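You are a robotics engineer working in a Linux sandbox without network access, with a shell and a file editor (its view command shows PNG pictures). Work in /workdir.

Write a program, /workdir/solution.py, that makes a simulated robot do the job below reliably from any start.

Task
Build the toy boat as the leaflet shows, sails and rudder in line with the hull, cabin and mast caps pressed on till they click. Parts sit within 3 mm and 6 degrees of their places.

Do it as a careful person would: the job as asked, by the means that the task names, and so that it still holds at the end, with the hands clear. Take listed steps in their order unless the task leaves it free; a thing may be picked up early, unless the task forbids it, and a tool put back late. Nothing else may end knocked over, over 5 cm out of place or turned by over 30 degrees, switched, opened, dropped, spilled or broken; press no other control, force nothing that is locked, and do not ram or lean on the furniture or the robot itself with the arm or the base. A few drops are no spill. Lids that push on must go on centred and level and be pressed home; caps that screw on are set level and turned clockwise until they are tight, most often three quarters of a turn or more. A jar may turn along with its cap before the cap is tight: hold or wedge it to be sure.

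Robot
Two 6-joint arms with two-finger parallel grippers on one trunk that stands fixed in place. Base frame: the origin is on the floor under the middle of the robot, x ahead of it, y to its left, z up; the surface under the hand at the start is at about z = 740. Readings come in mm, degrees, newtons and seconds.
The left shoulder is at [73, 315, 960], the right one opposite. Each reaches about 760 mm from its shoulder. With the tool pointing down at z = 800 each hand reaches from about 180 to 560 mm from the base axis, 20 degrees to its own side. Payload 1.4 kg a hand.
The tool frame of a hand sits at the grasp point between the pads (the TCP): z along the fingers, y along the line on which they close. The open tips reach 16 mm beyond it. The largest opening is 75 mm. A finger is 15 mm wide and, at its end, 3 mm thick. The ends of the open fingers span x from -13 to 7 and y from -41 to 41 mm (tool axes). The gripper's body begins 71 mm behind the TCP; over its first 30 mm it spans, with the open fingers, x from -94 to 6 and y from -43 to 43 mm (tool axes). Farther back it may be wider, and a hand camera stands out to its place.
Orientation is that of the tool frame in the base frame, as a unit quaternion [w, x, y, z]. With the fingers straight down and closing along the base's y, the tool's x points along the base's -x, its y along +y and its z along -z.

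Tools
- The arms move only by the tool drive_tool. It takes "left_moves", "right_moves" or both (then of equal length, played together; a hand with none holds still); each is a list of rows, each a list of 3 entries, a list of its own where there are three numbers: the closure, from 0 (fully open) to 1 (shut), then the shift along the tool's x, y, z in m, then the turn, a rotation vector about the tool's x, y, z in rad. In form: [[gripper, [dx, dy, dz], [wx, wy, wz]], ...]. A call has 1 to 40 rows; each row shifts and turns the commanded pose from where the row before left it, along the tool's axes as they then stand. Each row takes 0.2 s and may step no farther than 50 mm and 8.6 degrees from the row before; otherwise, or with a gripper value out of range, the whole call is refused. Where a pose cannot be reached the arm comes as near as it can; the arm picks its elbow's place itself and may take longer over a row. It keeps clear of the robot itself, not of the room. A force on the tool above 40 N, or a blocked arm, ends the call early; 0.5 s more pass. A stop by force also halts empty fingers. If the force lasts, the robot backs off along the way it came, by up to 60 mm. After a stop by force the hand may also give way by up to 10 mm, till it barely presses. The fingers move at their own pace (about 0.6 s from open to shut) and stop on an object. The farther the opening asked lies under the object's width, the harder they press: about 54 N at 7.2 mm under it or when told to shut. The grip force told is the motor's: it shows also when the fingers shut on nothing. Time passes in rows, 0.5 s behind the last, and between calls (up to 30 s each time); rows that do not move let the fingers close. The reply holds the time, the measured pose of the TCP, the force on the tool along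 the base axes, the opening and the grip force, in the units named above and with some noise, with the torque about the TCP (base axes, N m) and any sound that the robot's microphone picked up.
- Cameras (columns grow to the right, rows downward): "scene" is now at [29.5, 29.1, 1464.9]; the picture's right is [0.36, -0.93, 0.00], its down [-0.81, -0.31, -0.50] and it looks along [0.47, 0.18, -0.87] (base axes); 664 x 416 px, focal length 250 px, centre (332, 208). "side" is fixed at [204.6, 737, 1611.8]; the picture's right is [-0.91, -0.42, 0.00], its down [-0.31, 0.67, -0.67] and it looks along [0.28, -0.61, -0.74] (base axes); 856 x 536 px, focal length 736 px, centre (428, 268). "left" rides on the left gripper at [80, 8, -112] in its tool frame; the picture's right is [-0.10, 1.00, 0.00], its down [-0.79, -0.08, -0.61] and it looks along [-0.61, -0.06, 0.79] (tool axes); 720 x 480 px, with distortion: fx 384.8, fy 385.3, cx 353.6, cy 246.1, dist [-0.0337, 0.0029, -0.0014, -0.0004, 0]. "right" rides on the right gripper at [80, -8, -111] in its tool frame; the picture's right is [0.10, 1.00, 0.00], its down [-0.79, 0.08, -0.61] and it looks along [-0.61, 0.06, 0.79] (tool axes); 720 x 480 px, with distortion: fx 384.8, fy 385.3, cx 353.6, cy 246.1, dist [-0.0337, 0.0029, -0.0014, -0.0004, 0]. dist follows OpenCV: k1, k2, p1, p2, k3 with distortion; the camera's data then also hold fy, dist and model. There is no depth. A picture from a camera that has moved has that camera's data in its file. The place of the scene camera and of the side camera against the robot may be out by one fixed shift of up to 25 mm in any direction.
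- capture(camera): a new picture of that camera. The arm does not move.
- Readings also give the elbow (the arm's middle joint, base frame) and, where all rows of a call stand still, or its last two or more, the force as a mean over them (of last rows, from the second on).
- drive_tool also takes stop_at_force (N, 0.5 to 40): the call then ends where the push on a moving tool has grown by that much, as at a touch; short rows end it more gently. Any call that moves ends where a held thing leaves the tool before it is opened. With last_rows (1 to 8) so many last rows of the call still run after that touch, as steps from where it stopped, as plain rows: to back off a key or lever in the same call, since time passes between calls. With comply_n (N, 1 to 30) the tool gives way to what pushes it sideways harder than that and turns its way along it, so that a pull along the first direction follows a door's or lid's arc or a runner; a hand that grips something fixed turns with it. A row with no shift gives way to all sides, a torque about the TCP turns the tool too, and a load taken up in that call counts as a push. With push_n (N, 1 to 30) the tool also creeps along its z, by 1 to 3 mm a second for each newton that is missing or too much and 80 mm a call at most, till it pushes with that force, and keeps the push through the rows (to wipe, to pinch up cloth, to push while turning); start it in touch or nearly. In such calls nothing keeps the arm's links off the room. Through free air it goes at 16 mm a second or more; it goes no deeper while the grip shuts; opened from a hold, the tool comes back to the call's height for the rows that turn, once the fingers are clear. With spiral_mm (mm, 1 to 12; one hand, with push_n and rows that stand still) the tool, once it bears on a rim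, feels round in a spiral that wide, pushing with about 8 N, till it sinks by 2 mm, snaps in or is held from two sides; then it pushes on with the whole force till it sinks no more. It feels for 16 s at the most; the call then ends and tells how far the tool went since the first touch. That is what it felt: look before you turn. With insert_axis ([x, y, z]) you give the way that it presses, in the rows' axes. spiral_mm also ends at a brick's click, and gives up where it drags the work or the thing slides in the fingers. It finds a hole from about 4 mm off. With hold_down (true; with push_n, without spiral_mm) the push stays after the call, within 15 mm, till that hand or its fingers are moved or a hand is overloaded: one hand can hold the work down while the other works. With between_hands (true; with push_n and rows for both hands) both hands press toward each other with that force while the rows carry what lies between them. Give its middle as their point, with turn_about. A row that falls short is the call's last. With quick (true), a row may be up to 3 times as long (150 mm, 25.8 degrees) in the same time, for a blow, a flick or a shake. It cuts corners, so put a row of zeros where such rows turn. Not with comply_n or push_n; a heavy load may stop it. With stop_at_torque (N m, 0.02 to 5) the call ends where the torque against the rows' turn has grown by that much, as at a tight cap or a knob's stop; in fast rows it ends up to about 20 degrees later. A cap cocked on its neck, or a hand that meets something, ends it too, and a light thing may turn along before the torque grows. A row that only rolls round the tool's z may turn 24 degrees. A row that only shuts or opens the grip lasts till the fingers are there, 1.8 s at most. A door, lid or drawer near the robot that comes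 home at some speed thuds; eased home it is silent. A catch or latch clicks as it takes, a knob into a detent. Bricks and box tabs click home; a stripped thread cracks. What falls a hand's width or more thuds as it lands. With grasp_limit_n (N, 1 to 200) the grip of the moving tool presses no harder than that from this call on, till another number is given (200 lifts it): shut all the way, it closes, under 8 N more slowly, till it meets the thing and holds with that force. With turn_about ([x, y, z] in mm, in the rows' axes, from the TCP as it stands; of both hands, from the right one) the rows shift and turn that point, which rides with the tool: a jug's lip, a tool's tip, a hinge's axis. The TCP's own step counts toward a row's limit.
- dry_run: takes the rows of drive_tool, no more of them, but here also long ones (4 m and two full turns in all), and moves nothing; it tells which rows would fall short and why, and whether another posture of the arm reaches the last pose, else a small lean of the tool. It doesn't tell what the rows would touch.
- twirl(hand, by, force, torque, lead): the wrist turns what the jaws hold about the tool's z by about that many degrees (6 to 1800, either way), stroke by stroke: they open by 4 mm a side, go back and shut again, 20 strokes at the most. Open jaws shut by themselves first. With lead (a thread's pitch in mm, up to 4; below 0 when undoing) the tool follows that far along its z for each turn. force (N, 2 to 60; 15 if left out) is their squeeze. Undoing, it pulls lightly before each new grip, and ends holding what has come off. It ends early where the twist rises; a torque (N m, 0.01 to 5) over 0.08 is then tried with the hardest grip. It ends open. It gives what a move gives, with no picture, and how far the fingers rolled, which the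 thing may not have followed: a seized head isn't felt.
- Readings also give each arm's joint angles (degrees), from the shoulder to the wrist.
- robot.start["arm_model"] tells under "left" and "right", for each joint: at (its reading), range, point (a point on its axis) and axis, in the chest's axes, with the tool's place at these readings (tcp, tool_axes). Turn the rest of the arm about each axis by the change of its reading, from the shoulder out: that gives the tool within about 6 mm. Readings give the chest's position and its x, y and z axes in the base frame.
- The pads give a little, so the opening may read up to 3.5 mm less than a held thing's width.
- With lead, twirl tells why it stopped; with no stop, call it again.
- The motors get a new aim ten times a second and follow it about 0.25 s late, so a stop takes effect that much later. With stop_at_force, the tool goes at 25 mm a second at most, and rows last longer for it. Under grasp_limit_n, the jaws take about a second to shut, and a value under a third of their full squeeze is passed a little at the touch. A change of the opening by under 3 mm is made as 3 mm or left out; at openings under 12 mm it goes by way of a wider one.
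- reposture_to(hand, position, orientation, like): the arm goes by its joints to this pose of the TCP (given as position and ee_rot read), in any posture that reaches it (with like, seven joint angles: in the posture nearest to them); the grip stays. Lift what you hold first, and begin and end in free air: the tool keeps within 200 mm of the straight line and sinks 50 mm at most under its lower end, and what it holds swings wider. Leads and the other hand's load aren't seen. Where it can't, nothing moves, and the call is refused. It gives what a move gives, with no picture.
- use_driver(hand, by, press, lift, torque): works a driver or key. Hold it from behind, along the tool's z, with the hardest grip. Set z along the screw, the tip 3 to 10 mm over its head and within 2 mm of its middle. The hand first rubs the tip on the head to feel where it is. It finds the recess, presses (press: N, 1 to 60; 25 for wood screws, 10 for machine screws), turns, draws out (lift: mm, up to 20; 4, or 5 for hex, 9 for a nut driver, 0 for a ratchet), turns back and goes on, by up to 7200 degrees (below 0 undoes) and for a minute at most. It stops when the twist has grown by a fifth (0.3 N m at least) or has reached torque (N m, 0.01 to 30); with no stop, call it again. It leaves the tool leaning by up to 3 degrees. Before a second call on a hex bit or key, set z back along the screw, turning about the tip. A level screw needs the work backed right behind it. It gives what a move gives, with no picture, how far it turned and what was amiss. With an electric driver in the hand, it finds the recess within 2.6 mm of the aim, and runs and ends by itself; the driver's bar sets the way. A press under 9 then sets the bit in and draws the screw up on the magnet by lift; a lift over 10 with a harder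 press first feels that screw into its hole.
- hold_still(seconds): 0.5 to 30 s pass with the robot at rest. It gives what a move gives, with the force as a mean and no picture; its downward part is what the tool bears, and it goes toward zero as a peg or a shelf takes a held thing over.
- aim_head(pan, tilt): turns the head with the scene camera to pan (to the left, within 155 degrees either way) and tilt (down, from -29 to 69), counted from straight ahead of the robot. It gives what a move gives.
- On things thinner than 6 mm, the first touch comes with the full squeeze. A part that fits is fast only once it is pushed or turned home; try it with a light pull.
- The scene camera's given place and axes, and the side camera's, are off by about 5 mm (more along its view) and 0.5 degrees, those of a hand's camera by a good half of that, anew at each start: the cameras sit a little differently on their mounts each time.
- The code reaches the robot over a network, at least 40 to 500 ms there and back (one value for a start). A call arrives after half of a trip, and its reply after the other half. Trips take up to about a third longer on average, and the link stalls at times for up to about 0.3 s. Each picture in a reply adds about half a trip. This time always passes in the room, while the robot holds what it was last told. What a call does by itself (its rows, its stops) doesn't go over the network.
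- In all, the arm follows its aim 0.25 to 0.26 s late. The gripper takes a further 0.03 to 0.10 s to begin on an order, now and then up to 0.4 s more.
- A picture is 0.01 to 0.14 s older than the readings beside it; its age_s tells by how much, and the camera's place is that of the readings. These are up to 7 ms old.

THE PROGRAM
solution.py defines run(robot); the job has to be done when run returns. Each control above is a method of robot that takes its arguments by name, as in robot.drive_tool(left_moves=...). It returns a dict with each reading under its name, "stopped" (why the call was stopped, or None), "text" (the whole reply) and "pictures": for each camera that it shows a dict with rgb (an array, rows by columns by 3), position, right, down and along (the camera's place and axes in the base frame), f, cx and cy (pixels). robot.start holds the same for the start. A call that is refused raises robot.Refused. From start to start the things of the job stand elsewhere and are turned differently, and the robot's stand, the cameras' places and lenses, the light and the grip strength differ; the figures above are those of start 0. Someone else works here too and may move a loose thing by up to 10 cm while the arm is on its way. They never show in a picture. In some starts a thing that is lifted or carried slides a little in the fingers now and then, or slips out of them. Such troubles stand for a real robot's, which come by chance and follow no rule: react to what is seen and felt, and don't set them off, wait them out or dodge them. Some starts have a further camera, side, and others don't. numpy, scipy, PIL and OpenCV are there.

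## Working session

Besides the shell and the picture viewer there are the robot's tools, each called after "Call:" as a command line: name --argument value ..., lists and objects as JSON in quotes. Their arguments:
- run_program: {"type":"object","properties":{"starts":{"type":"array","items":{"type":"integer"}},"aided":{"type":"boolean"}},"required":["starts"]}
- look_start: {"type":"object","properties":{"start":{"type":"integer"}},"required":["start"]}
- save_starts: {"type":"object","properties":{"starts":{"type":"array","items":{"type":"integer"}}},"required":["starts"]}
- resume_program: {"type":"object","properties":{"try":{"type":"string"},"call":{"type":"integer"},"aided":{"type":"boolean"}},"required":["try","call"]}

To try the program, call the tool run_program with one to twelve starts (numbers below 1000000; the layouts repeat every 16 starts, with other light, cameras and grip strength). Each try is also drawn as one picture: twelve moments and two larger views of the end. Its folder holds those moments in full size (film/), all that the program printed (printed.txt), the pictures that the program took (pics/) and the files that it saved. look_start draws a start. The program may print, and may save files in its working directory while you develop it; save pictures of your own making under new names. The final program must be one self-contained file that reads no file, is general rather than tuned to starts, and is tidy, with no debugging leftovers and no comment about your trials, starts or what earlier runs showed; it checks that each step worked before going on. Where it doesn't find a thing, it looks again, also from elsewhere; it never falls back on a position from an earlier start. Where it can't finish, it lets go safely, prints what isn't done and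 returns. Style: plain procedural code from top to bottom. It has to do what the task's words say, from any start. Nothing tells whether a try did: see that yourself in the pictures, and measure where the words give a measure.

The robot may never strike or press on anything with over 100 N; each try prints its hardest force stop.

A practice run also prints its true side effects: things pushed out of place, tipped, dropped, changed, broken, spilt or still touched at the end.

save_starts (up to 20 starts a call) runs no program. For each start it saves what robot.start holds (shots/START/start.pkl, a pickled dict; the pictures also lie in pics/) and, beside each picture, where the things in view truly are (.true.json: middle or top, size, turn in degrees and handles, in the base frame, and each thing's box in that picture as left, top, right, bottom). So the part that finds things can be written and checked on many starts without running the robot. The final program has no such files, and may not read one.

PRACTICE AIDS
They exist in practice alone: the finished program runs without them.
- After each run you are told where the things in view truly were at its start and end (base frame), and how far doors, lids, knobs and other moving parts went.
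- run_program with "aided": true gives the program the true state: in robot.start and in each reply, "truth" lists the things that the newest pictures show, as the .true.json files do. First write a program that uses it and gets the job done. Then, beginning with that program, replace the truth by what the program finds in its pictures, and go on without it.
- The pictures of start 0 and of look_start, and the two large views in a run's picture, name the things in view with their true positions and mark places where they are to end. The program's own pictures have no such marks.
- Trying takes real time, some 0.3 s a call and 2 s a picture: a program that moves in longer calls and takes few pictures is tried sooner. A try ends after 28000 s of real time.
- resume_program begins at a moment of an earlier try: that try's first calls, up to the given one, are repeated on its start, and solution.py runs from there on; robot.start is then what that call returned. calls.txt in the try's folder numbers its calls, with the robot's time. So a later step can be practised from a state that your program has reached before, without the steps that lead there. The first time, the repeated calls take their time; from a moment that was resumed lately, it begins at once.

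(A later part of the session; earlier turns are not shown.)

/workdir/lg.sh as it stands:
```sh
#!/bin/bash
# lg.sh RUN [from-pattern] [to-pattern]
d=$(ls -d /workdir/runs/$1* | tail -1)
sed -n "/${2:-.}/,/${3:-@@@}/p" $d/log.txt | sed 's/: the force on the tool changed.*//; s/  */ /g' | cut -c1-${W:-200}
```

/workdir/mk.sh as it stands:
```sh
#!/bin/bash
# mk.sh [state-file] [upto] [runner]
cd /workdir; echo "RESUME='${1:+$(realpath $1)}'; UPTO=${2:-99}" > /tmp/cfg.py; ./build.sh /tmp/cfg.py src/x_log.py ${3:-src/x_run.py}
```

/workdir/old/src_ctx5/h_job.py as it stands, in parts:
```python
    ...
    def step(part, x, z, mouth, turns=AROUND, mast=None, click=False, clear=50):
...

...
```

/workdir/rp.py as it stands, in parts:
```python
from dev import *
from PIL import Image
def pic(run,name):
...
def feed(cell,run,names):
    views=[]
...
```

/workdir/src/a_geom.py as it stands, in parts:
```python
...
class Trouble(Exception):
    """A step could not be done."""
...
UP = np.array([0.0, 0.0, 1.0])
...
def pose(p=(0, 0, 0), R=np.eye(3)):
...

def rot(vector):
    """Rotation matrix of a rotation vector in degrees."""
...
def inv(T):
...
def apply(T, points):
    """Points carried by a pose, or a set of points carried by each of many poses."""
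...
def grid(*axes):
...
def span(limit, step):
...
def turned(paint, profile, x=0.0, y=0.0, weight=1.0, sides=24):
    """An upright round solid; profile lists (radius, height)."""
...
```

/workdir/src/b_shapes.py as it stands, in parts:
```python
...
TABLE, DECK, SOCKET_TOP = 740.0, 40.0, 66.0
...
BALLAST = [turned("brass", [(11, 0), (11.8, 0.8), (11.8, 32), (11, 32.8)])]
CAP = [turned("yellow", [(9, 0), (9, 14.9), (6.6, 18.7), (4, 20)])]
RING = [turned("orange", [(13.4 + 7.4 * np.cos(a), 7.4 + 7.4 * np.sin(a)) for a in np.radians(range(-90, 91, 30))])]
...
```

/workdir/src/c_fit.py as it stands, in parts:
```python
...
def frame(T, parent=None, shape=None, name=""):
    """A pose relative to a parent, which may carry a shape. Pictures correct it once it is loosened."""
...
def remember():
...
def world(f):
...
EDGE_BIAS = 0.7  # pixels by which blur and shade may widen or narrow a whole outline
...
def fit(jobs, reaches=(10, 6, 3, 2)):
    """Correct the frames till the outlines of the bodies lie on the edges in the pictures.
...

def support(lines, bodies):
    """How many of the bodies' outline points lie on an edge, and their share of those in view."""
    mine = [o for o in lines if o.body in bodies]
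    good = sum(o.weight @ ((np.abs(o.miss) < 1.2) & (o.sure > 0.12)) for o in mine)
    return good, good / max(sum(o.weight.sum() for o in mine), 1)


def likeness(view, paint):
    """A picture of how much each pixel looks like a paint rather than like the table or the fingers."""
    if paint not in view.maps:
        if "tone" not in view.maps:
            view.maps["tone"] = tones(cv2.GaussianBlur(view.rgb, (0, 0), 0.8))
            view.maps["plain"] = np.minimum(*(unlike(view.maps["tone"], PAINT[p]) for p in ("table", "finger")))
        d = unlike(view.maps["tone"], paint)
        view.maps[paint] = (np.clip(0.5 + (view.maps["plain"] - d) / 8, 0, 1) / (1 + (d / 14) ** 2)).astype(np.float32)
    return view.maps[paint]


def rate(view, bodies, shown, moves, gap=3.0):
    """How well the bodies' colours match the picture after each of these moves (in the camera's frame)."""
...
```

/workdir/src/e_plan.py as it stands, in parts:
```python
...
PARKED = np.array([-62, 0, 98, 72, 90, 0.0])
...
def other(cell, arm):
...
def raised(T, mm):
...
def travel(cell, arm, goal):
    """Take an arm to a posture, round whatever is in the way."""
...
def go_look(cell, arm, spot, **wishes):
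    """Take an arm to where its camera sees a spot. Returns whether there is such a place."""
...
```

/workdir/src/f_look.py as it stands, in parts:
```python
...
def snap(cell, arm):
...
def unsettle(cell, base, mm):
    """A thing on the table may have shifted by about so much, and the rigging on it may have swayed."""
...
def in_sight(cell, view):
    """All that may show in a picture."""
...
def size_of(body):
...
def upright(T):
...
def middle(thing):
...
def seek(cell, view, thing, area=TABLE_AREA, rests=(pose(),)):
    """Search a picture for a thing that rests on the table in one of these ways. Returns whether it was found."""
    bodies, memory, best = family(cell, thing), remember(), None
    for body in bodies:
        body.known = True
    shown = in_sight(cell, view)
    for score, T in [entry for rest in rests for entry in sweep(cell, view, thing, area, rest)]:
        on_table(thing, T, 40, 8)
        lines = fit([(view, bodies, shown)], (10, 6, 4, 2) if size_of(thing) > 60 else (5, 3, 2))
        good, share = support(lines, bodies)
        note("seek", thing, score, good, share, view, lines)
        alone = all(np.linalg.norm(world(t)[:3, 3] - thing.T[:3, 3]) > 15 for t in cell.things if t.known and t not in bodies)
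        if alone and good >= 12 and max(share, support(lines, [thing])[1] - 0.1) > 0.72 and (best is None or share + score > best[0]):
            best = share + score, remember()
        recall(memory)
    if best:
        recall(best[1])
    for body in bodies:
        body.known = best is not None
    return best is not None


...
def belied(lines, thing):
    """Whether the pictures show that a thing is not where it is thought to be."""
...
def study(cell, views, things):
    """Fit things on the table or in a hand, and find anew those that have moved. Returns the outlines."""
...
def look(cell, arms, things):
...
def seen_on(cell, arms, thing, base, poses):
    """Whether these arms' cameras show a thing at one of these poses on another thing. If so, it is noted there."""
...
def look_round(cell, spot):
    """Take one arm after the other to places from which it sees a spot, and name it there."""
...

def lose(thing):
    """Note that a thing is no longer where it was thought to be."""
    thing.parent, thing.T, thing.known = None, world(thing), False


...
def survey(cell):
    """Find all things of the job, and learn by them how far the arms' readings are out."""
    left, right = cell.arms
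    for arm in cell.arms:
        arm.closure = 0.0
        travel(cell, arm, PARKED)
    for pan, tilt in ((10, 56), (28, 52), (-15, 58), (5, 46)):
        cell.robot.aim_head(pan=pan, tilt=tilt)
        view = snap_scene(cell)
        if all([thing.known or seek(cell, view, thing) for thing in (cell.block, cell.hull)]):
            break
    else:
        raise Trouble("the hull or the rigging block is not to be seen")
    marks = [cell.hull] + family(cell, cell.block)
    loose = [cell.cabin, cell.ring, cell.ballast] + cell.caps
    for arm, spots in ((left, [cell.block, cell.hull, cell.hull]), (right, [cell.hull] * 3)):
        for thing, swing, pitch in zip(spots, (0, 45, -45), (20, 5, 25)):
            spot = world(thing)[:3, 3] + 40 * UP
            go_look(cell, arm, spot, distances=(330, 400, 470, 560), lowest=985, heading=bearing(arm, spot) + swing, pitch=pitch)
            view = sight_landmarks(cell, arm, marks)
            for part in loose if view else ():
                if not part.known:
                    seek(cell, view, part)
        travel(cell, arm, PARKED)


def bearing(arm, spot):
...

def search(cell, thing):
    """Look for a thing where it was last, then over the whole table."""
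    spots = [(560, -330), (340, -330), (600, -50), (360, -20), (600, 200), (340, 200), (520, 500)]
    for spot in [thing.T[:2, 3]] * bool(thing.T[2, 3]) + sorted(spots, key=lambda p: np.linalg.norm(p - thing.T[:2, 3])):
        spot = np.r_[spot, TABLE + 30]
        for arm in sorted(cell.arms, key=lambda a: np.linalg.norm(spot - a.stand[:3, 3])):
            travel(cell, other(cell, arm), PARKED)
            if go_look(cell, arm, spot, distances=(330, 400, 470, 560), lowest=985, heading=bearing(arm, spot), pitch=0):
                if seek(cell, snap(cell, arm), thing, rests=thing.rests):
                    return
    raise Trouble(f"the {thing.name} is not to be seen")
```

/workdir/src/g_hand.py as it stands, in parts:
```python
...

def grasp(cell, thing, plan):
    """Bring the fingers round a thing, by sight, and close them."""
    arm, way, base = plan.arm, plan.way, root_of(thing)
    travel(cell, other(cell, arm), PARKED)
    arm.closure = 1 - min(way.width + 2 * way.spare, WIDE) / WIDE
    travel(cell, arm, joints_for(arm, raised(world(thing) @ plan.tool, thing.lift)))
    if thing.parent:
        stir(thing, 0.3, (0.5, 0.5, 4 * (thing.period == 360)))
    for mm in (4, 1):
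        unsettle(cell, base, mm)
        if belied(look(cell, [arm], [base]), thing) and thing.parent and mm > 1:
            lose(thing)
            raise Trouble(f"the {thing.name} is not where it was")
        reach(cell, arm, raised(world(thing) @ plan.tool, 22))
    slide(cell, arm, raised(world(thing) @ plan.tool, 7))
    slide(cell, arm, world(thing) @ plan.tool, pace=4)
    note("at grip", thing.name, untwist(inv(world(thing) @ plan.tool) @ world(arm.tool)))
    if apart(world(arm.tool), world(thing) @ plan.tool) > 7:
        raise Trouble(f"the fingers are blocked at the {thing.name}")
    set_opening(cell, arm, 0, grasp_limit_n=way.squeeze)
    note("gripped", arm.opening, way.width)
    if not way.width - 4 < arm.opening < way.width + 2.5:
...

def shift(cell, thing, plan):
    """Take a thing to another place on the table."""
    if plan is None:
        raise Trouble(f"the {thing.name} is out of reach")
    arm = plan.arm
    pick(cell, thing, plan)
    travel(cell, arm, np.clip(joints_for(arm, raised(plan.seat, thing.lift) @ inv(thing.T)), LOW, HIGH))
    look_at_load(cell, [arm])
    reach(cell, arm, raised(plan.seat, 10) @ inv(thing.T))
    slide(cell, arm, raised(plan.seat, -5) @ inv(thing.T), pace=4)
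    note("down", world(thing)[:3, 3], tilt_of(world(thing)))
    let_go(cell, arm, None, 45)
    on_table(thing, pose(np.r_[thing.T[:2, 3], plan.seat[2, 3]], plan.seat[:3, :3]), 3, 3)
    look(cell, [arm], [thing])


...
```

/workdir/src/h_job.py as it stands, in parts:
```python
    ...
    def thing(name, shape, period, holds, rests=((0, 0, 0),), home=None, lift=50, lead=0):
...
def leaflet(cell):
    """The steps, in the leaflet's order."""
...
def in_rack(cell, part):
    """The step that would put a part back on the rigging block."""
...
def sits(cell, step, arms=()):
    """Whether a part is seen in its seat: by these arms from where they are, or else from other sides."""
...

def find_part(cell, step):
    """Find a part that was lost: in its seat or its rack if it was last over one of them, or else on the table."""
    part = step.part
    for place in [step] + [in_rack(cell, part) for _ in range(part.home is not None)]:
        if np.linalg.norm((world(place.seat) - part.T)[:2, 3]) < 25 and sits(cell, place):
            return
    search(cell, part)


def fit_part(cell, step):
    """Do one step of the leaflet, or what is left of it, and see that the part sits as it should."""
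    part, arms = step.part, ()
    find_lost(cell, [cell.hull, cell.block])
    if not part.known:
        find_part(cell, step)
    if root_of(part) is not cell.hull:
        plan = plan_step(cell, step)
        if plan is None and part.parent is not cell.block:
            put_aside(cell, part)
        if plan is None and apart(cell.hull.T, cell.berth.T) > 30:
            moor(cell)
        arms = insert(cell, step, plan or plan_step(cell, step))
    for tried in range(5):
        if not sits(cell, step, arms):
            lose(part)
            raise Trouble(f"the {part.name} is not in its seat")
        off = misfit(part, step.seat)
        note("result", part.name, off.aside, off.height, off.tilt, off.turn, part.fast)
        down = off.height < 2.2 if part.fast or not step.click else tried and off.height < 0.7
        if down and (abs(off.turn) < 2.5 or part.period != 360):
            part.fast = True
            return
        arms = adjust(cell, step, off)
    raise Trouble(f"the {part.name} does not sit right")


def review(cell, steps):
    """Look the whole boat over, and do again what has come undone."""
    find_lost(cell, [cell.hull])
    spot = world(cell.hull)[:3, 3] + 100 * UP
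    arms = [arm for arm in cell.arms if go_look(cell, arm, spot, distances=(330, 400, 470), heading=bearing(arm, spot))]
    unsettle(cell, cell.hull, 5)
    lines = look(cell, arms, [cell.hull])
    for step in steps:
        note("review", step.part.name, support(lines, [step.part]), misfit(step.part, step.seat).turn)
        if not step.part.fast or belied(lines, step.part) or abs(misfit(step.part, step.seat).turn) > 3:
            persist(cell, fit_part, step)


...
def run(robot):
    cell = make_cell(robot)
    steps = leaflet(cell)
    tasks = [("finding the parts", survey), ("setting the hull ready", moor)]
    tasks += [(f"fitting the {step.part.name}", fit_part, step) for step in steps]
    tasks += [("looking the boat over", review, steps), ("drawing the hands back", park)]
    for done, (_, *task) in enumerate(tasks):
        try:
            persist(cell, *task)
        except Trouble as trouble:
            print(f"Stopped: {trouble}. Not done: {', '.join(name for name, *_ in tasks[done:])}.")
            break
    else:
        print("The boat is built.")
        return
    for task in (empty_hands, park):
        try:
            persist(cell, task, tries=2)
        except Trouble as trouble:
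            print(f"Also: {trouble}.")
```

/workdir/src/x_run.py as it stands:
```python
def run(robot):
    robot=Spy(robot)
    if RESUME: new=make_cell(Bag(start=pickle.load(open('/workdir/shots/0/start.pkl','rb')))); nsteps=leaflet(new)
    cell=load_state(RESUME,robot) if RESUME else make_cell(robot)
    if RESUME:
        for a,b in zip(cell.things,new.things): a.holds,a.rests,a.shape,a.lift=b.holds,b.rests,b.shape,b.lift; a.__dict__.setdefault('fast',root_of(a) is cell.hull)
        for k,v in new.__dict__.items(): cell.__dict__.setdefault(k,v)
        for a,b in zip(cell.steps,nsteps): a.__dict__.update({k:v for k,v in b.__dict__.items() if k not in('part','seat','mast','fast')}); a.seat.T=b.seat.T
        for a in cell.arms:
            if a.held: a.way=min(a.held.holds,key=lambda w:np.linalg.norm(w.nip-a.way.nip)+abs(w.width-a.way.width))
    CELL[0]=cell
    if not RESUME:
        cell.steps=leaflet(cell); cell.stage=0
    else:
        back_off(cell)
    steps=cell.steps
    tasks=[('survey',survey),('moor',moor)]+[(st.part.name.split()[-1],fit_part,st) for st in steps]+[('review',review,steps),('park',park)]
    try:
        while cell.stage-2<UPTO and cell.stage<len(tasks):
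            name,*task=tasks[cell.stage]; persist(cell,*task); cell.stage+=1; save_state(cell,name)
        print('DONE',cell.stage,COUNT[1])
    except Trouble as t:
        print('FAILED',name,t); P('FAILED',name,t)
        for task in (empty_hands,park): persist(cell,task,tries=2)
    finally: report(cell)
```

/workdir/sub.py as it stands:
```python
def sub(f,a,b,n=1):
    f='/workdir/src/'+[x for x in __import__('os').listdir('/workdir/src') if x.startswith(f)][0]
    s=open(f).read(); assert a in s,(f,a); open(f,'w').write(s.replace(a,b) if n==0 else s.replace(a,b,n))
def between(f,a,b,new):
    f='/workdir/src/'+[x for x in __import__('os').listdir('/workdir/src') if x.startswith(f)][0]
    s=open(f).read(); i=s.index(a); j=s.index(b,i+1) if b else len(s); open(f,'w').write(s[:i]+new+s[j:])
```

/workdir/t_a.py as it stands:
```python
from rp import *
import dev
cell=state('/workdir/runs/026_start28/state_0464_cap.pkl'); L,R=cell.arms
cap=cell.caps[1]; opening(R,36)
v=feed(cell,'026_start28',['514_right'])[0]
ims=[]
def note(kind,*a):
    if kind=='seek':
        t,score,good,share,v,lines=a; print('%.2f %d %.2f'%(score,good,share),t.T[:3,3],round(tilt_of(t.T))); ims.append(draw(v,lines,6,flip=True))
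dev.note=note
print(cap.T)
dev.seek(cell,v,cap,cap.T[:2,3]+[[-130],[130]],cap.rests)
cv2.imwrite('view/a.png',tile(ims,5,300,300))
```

```bash
cd /workdir && cat > e1.py <<'E'
from sub import *
between('c_','def support(','def likeness(','''def support(lines, bodies):
    """How many of the bodies' outline points lie on an edge, and their share of those in view."""
    good, total = 0.0, 0.0
    for o in (o for o in lines if o.body in bodies):
        sure = o.sure > 0.12
        bias = np.clip(np.median(np.r_[o.miss[sure], 0]), -EDGE_BIAS, EDGE_BIAS)
        good, total = good + o.weight @ (sure & (np.abs(o.miss - bias) < 1.2)), total + o.weight.sum()
    return good, good / max(total, 1)


''')
sub('b_','''CAP = [turned("yellow", [(9, 0), (9, 14.9), (6.6, 18.7), (4, 20)])]''','''CAP = [turned("yellow", [(9, 0), (9, 14.9), (6.6, 18.7), (4, 20)]), turned("dark", [(3.2, -0.02), (3.2, 0)])]''')
sub('f_','''        if alone and good >= 12 and max(share, support(lines, [thing])[1] - 0.1) > 0.72 and (best is None or share + score > best[0]):
            best = share + score, remember()
''','''        merit = share + score + 0.15 * upright(T)
        if alone and good >= 12 and max(share, support(lines, [thing])[1] - 0.1) > 0.72 and merit > (best[0] if best else 0):
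            best = merit, remember()
''')
sub('f_','''def lose(thing):''','''def seen_in_rack(cell, mast):
    """Whether a mast is seen in its hole in the block, where a jolt may have left it leaning and riding high."""
    leans, mouth = grid([0], [0], range(0, 24, 4), span(27, 1.5), span(27, 1.5), [0]), pose((0, 0, 26))
    moves, score, arms = mouth @ pose(R=rot(leans[:, 3:])) @ pose(leans[:, :3]) @ inv(mouth), 0, []
    for arm in look_round(cell, apply(world(cell.block) @ mast.home, (0, 0, 100))):
        view, arms, straight = snap(cell, arm), [arm], frame(mast.home, cell.block, mast.shape)
        unsettle(cell, cell.block, 3)
        study(cell, [view], [cell.block])
        T = inv(world(view.eye)) @ world(straight)
        score = score + rate(view, [straight], in_sight(cell, view) + [straight], T @ moves @ inv(T))
    note("leans", leans[np.argmax(score)], np.max(score))
    return arms and seen_on(cell, arms, mast, cell.block, [mast.home @ moves[score.argmax()]])


def lose(thing):''')
between('f_','def search(',None,'''def confirmed(cell, thing, swing):
    """Whether a thing that was found from afar is also seen from close by."""
    spot = apply(world(thing), middle(thing))
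    for arm in sorted(cell.arms, key=lambda a: np.linalg.norm(spot - a.stand[:3, 3])):
        travel(cell, other(cell, arm), PARKED)
        if go_look(cell, arm, spot, distances=size_of(thing) + np.array([180, 230, 300]), heading=bearing(arm, spot) + swing):
            return seek(cell, snap(cell, arm), thing, spot[:2] + [[-90], [90]], thing.rests)
    return True


def search(cell, thing):
    """Look for a thing where it was last, then over the whole table."""
    spots = [(560, -330), (340, -330), (600, -50), (360, -20), (600, 200), (340, 200), (520, 500)]
    spots = [thing.T[:2, 3]] * bool(thing.T[2, 3]) + sorted(spots, key=lambda p: np.linalg.norm(p - thing.T[:2, 3]))
    for spot, swing in zip(spots, (25, -25, 0, 50, -50, 25, -25, 0)):
        spot = np.r_[spot, TABLE + 30]
        for arm in sorted(cell.arms, key=lambda a: np.linalg.norm(spot - a.stand[:3, 3])):
            travel(cell, other(cell, arm), PARKED)
            if go_look(cell, arm, spot, distances=(330, 400, 470, 560), lowest=985, heading=bearing(arm, spot), pitch=0):
                if seek(cell, snap(cell, arm), thing, rests=thing.rests) and confirmed(cell, thing, swing):
                    return
    raise Trouble(f"the {thing.name} is not to be seen")
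''')
sub('g_','''        if belied(look(cell, [arm], [base]), thing) and thing.parent and mm > 1:
            lose(thing)
            raise Trouble(f"the {thing.name} is not where it was")
''','''        lines = look(cell, [arm], [base])
        for part in [thing] + [mast for mast in cell.masts if mast.parent is base is cell.block]:
            if part.parent and mm > 1 and belied(lines, part) and (part is thing or support(lines, [part])[1] < 0.2):
                lose(part)
                raise Trouble(f"the {part.name} is not where it was")
''')
sub('g_','''        grasp(cell, thing, plan)
        top = raised(world(arm.tool), thing.lift)
''','''        way_out = world(thing)[:3, 2] if thing.parent else UP
        grasp(cell, thing, plan)
        top = pose(thing.lift * way_out) @ world(arm.tool)
''')
sub('g_','''def shift(cell, thing, plan):
    """Take a thing to another place on the table."""
    if plan is None:
        raise Trouble(f"the {thing.name} is out of reach")
''','''def check_reach(cell, thing, plan):
    """Without a plan, a thing that is not in a hand has to be looked at anew."""
    if plan is None:
        if not any(arm.held is thing for arm in cell.arms):
            lose(thing)
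        raise Trouble(f"the {thing.name} is out of reach")


def shift(cell, thing, plan):
    """Take a thing to another place on the table."""
    check_reach(cell, thing, plan)
''')
sub('g_','''    if plan is None:
        raise Trouble(f"the {step.part.name} is out of reach")
''','''    check_reach(cell, step.part, plan)
''')
sub('g_','''    if plan is None:
        raise Trouble(f"the {thing.name} is out of reach")
    arm, goal =''','''    check_reach(cell, thing, plan)
    arm, goal =''')
between('h_','def find_part(','def fit_part(','''def find_part(cell, step):
    """Find a part that was lost: in its seat or its rack if it was last over one of them, or else on the table."""
    part = step.part
    if np.linalg.norm((world(step.seat) - part.T)[:2, 3]) < 25 and sits(cell, step):
        return
    if part.home is not None and np.linalg.norm((world(cell.block) @ part.home - part.T)[:2, 3]) < 25:
        if seen_in_rack(cell, part) if part in cell.masts else sits(cell, in_rack(cell, part)):
            return
    search(cell, part)


''')
sub('h_','''    if not part.known:
        find_part(cell, step)
''','''    for any_step in cell.steps:
        if not any_step.part.known:
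            find_part(cell, any_step)
''')
sub('h_','''    steps = leaflet(cell)
    tasks = [("finding the parts", survey), ("setting the hull ready", moor)]
    tasks += [(f"fitting the {step.part.name}", fit_part, step) for step in steps]
    tasks += [("looking the boat over", review, steps), ("drawing the hands back", park)]
''','''    cell.steps = leaflet(cell)
    tasks = [("finding the parts", survey), ("setting the hull ready", moor)]
    tasks += [(f"fitting the {step.part.name}", fit_part, step) for step in cell.steps]
    tasks += [("looking the boat over", review), ("drawing the hands back", park)]
''')
sub('h_','def review(cell, steps):','def review(cell):')
sub('h_','    for step in steps:\n        note("review"','    for step in cell.steps:\n        note("review"')
sub('x_run',"('review',review,steps)","('review',review)")
E
python e1.py && export OPENBLAS_NUM_THREADS=1 && python t_a.py && ./mk.sh runs/026_start22/state_0235_ring.pkl 6
```

```text
[[  -0.     -0.27    0.96  435.44]
 [  -0.      0.96    0.27 -172.12]
 [  -1.     -0.     -0.    749.02]
 [   0.      0.      0.      1.  ]]
0.69 15 0.33 [ 443.33 -171.61  740.  ] 0
0.77 20 0.43 [ 447.99 -178.16  749.02] 90
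0.76 19 0.39 [ 443.61 -163.4   749.05] 90
0.76 15 0.30 [ 447.67 -165.42  749.02] 90
0.75 22 0.45 [ 438.38 -161.36  749.09] 90
0.65 43 0.91 [ 441.01 -172.23  759.84] 180
```

```bash
cd /workdir && export OPENBLAS_NUM_THREADS=1 && sed -i "s/ims.append(draw(v,lines,6,flip=True))/ims.append(draw(v,lines,6,flip=True)); (print(lines[0].miss.round(1),lines[0].sure.round(2)) if len(ims) in (1,6) else 0)/" t_a.py && python t_a.py
```

```text
[[  -0.     -0.27    0.96  435.44]
 [  -0.      0.96    0.27 -172.12]
 [  -1.     -0.     -0.    749.02]
 [   0.      0.      0.      1.  ]]
0.69 15 0.33 [ 443.33 -171.61  740.  ] 0
[ 3.1  3.   0.2  2.8  2.8 -0.1 -0.1  0.7  0.1  0.4  0.6  0.4  0.1  0.8 -1.8 -2.3 -2.5  0.9  1.3  1.1  1.3  0.5  0.3  0.4 -0.1 -0.4  2.9  2.9  3.6 -0.1 -0.1 -0.1 -0.
 -2.1 -2.3  0.5  0.5  3.   3.6  3.6  3.4 -2.7  0.1  0.1  0.   0. ] [0.   0.   0.7  0.   0.   0.77 0.82 0.89 0.87 0.86 0.8  0.8  0.73 0.   0.22 0.21 0.28 0.   0.   0.9  0.84 0.92 0.91 0.94 0.94 0.93 0.   0.   0.   0.   0.   0.   0.
 0.24 0.17 0.   0.   0.   0.   0.   0.23 0.24 0.   0.   0.   0.  ]
0.77 20 0.43 [ 447.99 -178.16  749.02] 90
0.76 19 0.39 [ 443.61 -163.4   749.05] 90
0.76 15 0.30 [ 447.67 -165.42  749.02] 90
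0.75 22 0.45 [ 438.38 -161.36  749.09] 90
0.65 43 0.91 [ 441.01 -172.23  759.84] 180
[ 0.4  0.5  0.5  0.6  0.4  0.6  0.9  0.9  0.9  1.2  1.4  1.5  1.8  1.8  1.8  1.8  0.5  0.6  0.5  0.7  0.6  0.8  0.7  1.2  1.1  0.7  0.5  0.4  1.6  1.5 -0.6  0.9  0.9
  1.2  1.1  1.1  1.2  0.8  0.4  0.4  0.4  0.4  0.4  0.6  0.9  0.5  0.4] [0.86 0.91 0.94 0.94 0.94 0.94 0.94 0.92 0.91 0.91 0.86 0.9  0.89 0.   0.   0.   0.92 0.91 0.84 0.84 0.85 0.78 0.8  0.73 0.73 0.74 0.76 0.79 0.64 0.66 0.51 0.78 0.82
 0.83 0.88 0.9  0.86 0.8  0.84 0.9  0.88 0.85 0.78 0.81 0.75 0.82 0.79]
```

```bash
cd /workdir && export OPENBLAS_NUM_THREADS=1 && python - <<'E'
from sub import *
sub('f_','''        lines = fit([(view, bodies, shown)], (10, 6, 4, 2) if size_of(thing) > 60 else (5, 3, 2))
''','''        large = size_of(thing) * view.fx > 25 * np.linalg.norm((T - world(view.eye))[:3, 3])
        lines = fit([(view, bodies, shown)], (10, 6, 4, 3, 2) if large else (5, 3, 2, 2))
''')
E
sed -i "s/; (print(lines\[0\].*$//" t_a.py; python t_a.py; ./mk.sh runs/026_start22/state_0235_ring.pkl 6
```

```text
[[  -0.     -0.27    0.96  435.44]
 [  -0.      0.96    0.27 -172.12]
 [  -1.     -0.     -0.    749.02]
 [   0.      0.      0.      1.  ]]
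0.69 45 0.98 [ 443.25 -171.45  740.  ] 0
0.77 24 0.49 [ 447.85 -178.17  749.03] 90
0.76 22 0.45 [ 443.47 -163.26  749.03] 90
0.76 15 0.30 [ 447.66 -165.41  749.02] 90
0.75 24 0.49 [ 438.35 -161.36  749.09] 90
0.65 42 0.89 [ 441.04 -172.21  759.84] 180
```

Call:
resume_program --try "026_start22" --call 235 --aided true

```text
start 22: the program ran to its end; ended at 617 s after 87 calls; force stops 0; side effects: none; picture: runs/027_start22/film.png
truly, at the start (base frame, mm): boat hull middle [539.0, -35.0, 773.0], turned 70.0 degrees; ballast weight middle [364.0, 46.0, 756.0], turned 120.0 degrees; life ring middle [286.0, -319.0, 747.0], turned 16.0 degrees; rudder middle [420.0, 213.0, 769.0], turned 56.0 degrees; mast middle [403.0, 366.0, 827.0], turned -124.0 degrees; white sail middle [432.0, 320.0, 831.0], turned -124.0 degrees; mast middle [370.0, 317.0, 827.0], turned -124.0 degrees; red sail middle [473.0, 292.0, 831.0], turned -124.0 degrees; boat cabin middle [554.0, -362.0, 751.0], turned -59.0 degrees; mast cap middle [547.0, -230.0, 750.0], turned 90.0 degrees; mast cap middle [587.0, -248.0, 750.0], turned -75.0 degrees; rigging block middle [417.0, 302.0, 777.0], turned -124.0 degrees
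truly, at the end (base frame, mm): boat hull middle [311.0, 24.0, 773.0], turned -76.0 degrees; ballast weight middle [316.0, 5.0, 779.0], turned 133.0 degrees; life ring middle [291.0, 103.0, 788.0], turned 31.0 degrees; rudder middle [275.0, 164.0, 771.0], turned -76.0 degrees; mast middle [302.0, 57.0, 855.0], turned 169.0 degrees; white sail middle [409.0, 327.0, 831.0], turned -113.0 degrees; mast middle [330.0, -49.0, 855.0], turned 134.0 degrees; red sail middle [448.0, 309.0, 831.0], turned -103.0 degrees; boat cabin middle [316.0, 5.0, 791.0], turned 104.0 degrees; mast cap middle [547.0, -230.0, 750.0], turned 90.0 degrees; mast cap middle [587.0, -248.0, 750.0], turned -75.0 degrees; rigging block middle [399.0, 307.0, 777.0], turned -114.0 degrees
TROUBLE 239 the rigging block is not where it was
TROUBLE 245 the mast is not where it was
DONE 8 322
```

```bash
cd /workdir && ./lg.sh 027 | cut -c1-170 | grep -v '\] off\|in hand' | head -50
```

```text
[236 275] truth mast [349. 313. 827.] -114.0 0
[236 275] truth mast cap [ 587. -248. 750.] -75.0 0
[236 276] plan mast left 0.7 [ 0. -28. 0.] -45.1 [ 0. 0. 105.]
[239 281] look v001 rigging_block 18/0.18 mast 57/0.44 mast 3/0.03 red_sail 73/0.67 white_sail 60/0.51
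[239 283] TROUBLE the rigging block is not where it was
[239 283] == state trouble
[241 291] seek rigging block 0.58 375 0.80 [395.7 305.2 740. ] -113
[243 297] seek rigging block 0.67 420 0.84 [395.1 305.3 740. ] -113
[243 298] plan mast left 0.7 [ 0. -20. 0.] -45.1 [ 0. 0. 105.]
[245 301] look v002 rigging_block 123/1.00 mast 98/0.87 mast 8/0.06 red_sail 51/0.82 white_sail 101/0.92
[245 301] TROUBLE the mast is not where it was
[245 301] == state trouble
[248 304] look v003 rigging_block 107/0.90 mast 118/0.94 red_sail 44/0.58 white_sail 111/0.97
[250 307] look v004 rigging_block 84/0.95 mast 122/0.98 red_sail 116/0.77 white_sail 144/0.99
[252 310] look v005 rigging_block 158/1.00 mast 90/0.97 red_sail 83/0.93 white_sail 82/0.93
[252 311] leans [ 0. 0. 16. 9. 12. 0.] 2.1
[253 312] look v006 rigging_block 157/1.00 mast 90/0.97 mast 119/0.94 red_sail 84/0.93 white_sail 80/1.00
[253 312] seen on mast rigging block 119.0 0.94
[253 312] plan mast left 0.9 [ 0. -28. 0.] -45.1 [ 0. 0. 105.]
[255 315] look v007 rigging_block 93/1.00 mast 118/0.91 mast 72/1.00 red_sail 179/0.90 white_sail 168/1.00
[257 317] look v008 rigging_block 117/0.99 mast 134/0.92 mast 57/1.00 red_sail 179/0.84 white_sail 153/0.99
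[259 318] at grip mast [-0.1 -0. 0.6 0.2 -0.2 -0.1]
[260 319] gripped 9.0 9.7
[262 322] look v009 mast 136/0.82
[266 334] look v010 mast 145/0.79 hull 107/0.98 || mast 65/0.97 hull 161/0.88 cabin 65/0.96 life_ring 14/1.00 rudder 15/1.00
[270 340] look v011 mast 146/0.78 hull 115/0.96 || mast 72/0.86 hull 159/0.88 cabin 56/0.92 life_ring 13/1.00 rudder 15/1.00
[274 345] look v012 mast 143/0.78 hull 115/0.94 || mast 62/0.91 hull 161/0.90 cabin 58/0.95 life_ring 13/1.00 rudder 14/0.93
[278 351] look v013 mast 143/0.77 hull 115/0.95 || mast 60/0.94 hull 156/0.87 cabin 53/0.87 life_ring 13/0.93 rudder 15/1.00
[281 356] look v014 mast 128/0.75 hull 119/0.95 || mast 59/0.92 hull 152/0.88 cabin 57/0.96 life_ring 13/0.93 rudder 15/1.00
[285 363] look v015 mast 103/0.72 hull 167/0.99 cabin 37/1.00 || mast 55/0.90 hull 153/0.88 cabin 53/0.88 life_ring 13/0.93 rudder 15/1.00
[289 369] look v016 hull 57/1.00 mast 124/0.93 || hull 149/0.87 cabin 58/0.95 life_ring 13/0.93 mast 96/0.89 rudder 15/1.00
[289 369] seen on mast hull 220.0 0.91
[289 369] result mast [ 0.2 -0.2] -0.5 0.2 0.0 False
[289 369] == state mast
[289 369] plan mast left 0.7 [ 0. -20. 0.] -30.1 [ 0. 0. 105.]
[292 376] look v017 rigging_block 49/0.94 mast 133/0.94 red_sail 175/0.90 white_sail 208/0.95
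[294 377] look v018 rigging_block 81/1.00 mast 155/0.92 red_sail 167/0.85 white_sail 226/0.93
[296 379] at grip mast [ 0.1 0.2 1.1 0.4 -0.1 -0.1]
[297 380] gripped 8.8 9.7
[299 384] look v019 mast 131/0.80
[303 398] look v020 mast 131/0.83 hull 243/0.98 cabin 116/0.97 mast 101/0.94 || mast 66/0.97 hull 198/0.90 cabin 85/0.94 life_ring 25/0.86 mast 79/0.94 rudder 28/1.00
[307 404] look v021 mast 131/0.85 hull 255/0.98 cabin 115/0.97 life_ring 22/1.00 mast 108/0.94 || mast 64/0.97 hull 187/0.86 cabin 85/0.94 life_ring 20/0.83 mast 79/0.96 
[311 411] look v022 mast 128/0.82 hull 253/0.97 cabin 114/0.99 life_ring 21/1.00 mast 106/0.91 || mast 61/0.94 hull 185/0.86 cabin 85/0.94 life_ring 20/0.83 mast 79/0.98 
[314 417] look v023 mast 119/0.81 hull 253/0.98 cabin 115/0.93 life_ring 29/0.97 mast 120/0.98 || mast 56/0.97 hull 185/0.89 cabin 84/0.92 life_ring 20/0.83 mast 80/0.99 
[318 426] look v024 mast 93/0.77 hull 290/0.97 cabin 124/0.96 life_ring 44/0.96 mast 102/0.97 || mast 37/0.93 hull 183/0.88 cabin 79/0.88 life_ring 22/0.92 mast 77/0.95 r
[322 432] look v025 hull 198/0.96 cabin 108/0.97 mast 98/0.95 mast 103/0.93 || hull 187/0.90 cabin 82/0.93 life_ring 20/0.83 mast 80/0.98 mast 75/0.93 rudder 29/0.97
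[322 432] seen on mast hull 178.0 0.93
[322 432] result mast [ 0.2 -0.4] -0.7 0.4 0.0 False
[322 432] == state mast
[322 432] hull True [310.3 20. 740. ] -75.3 0.1 [1.8 1.9 0.2 0.1 0.1 0.4]
```

```bash
cd /workdir && ./mk.sh
```

```text
(no output)
```

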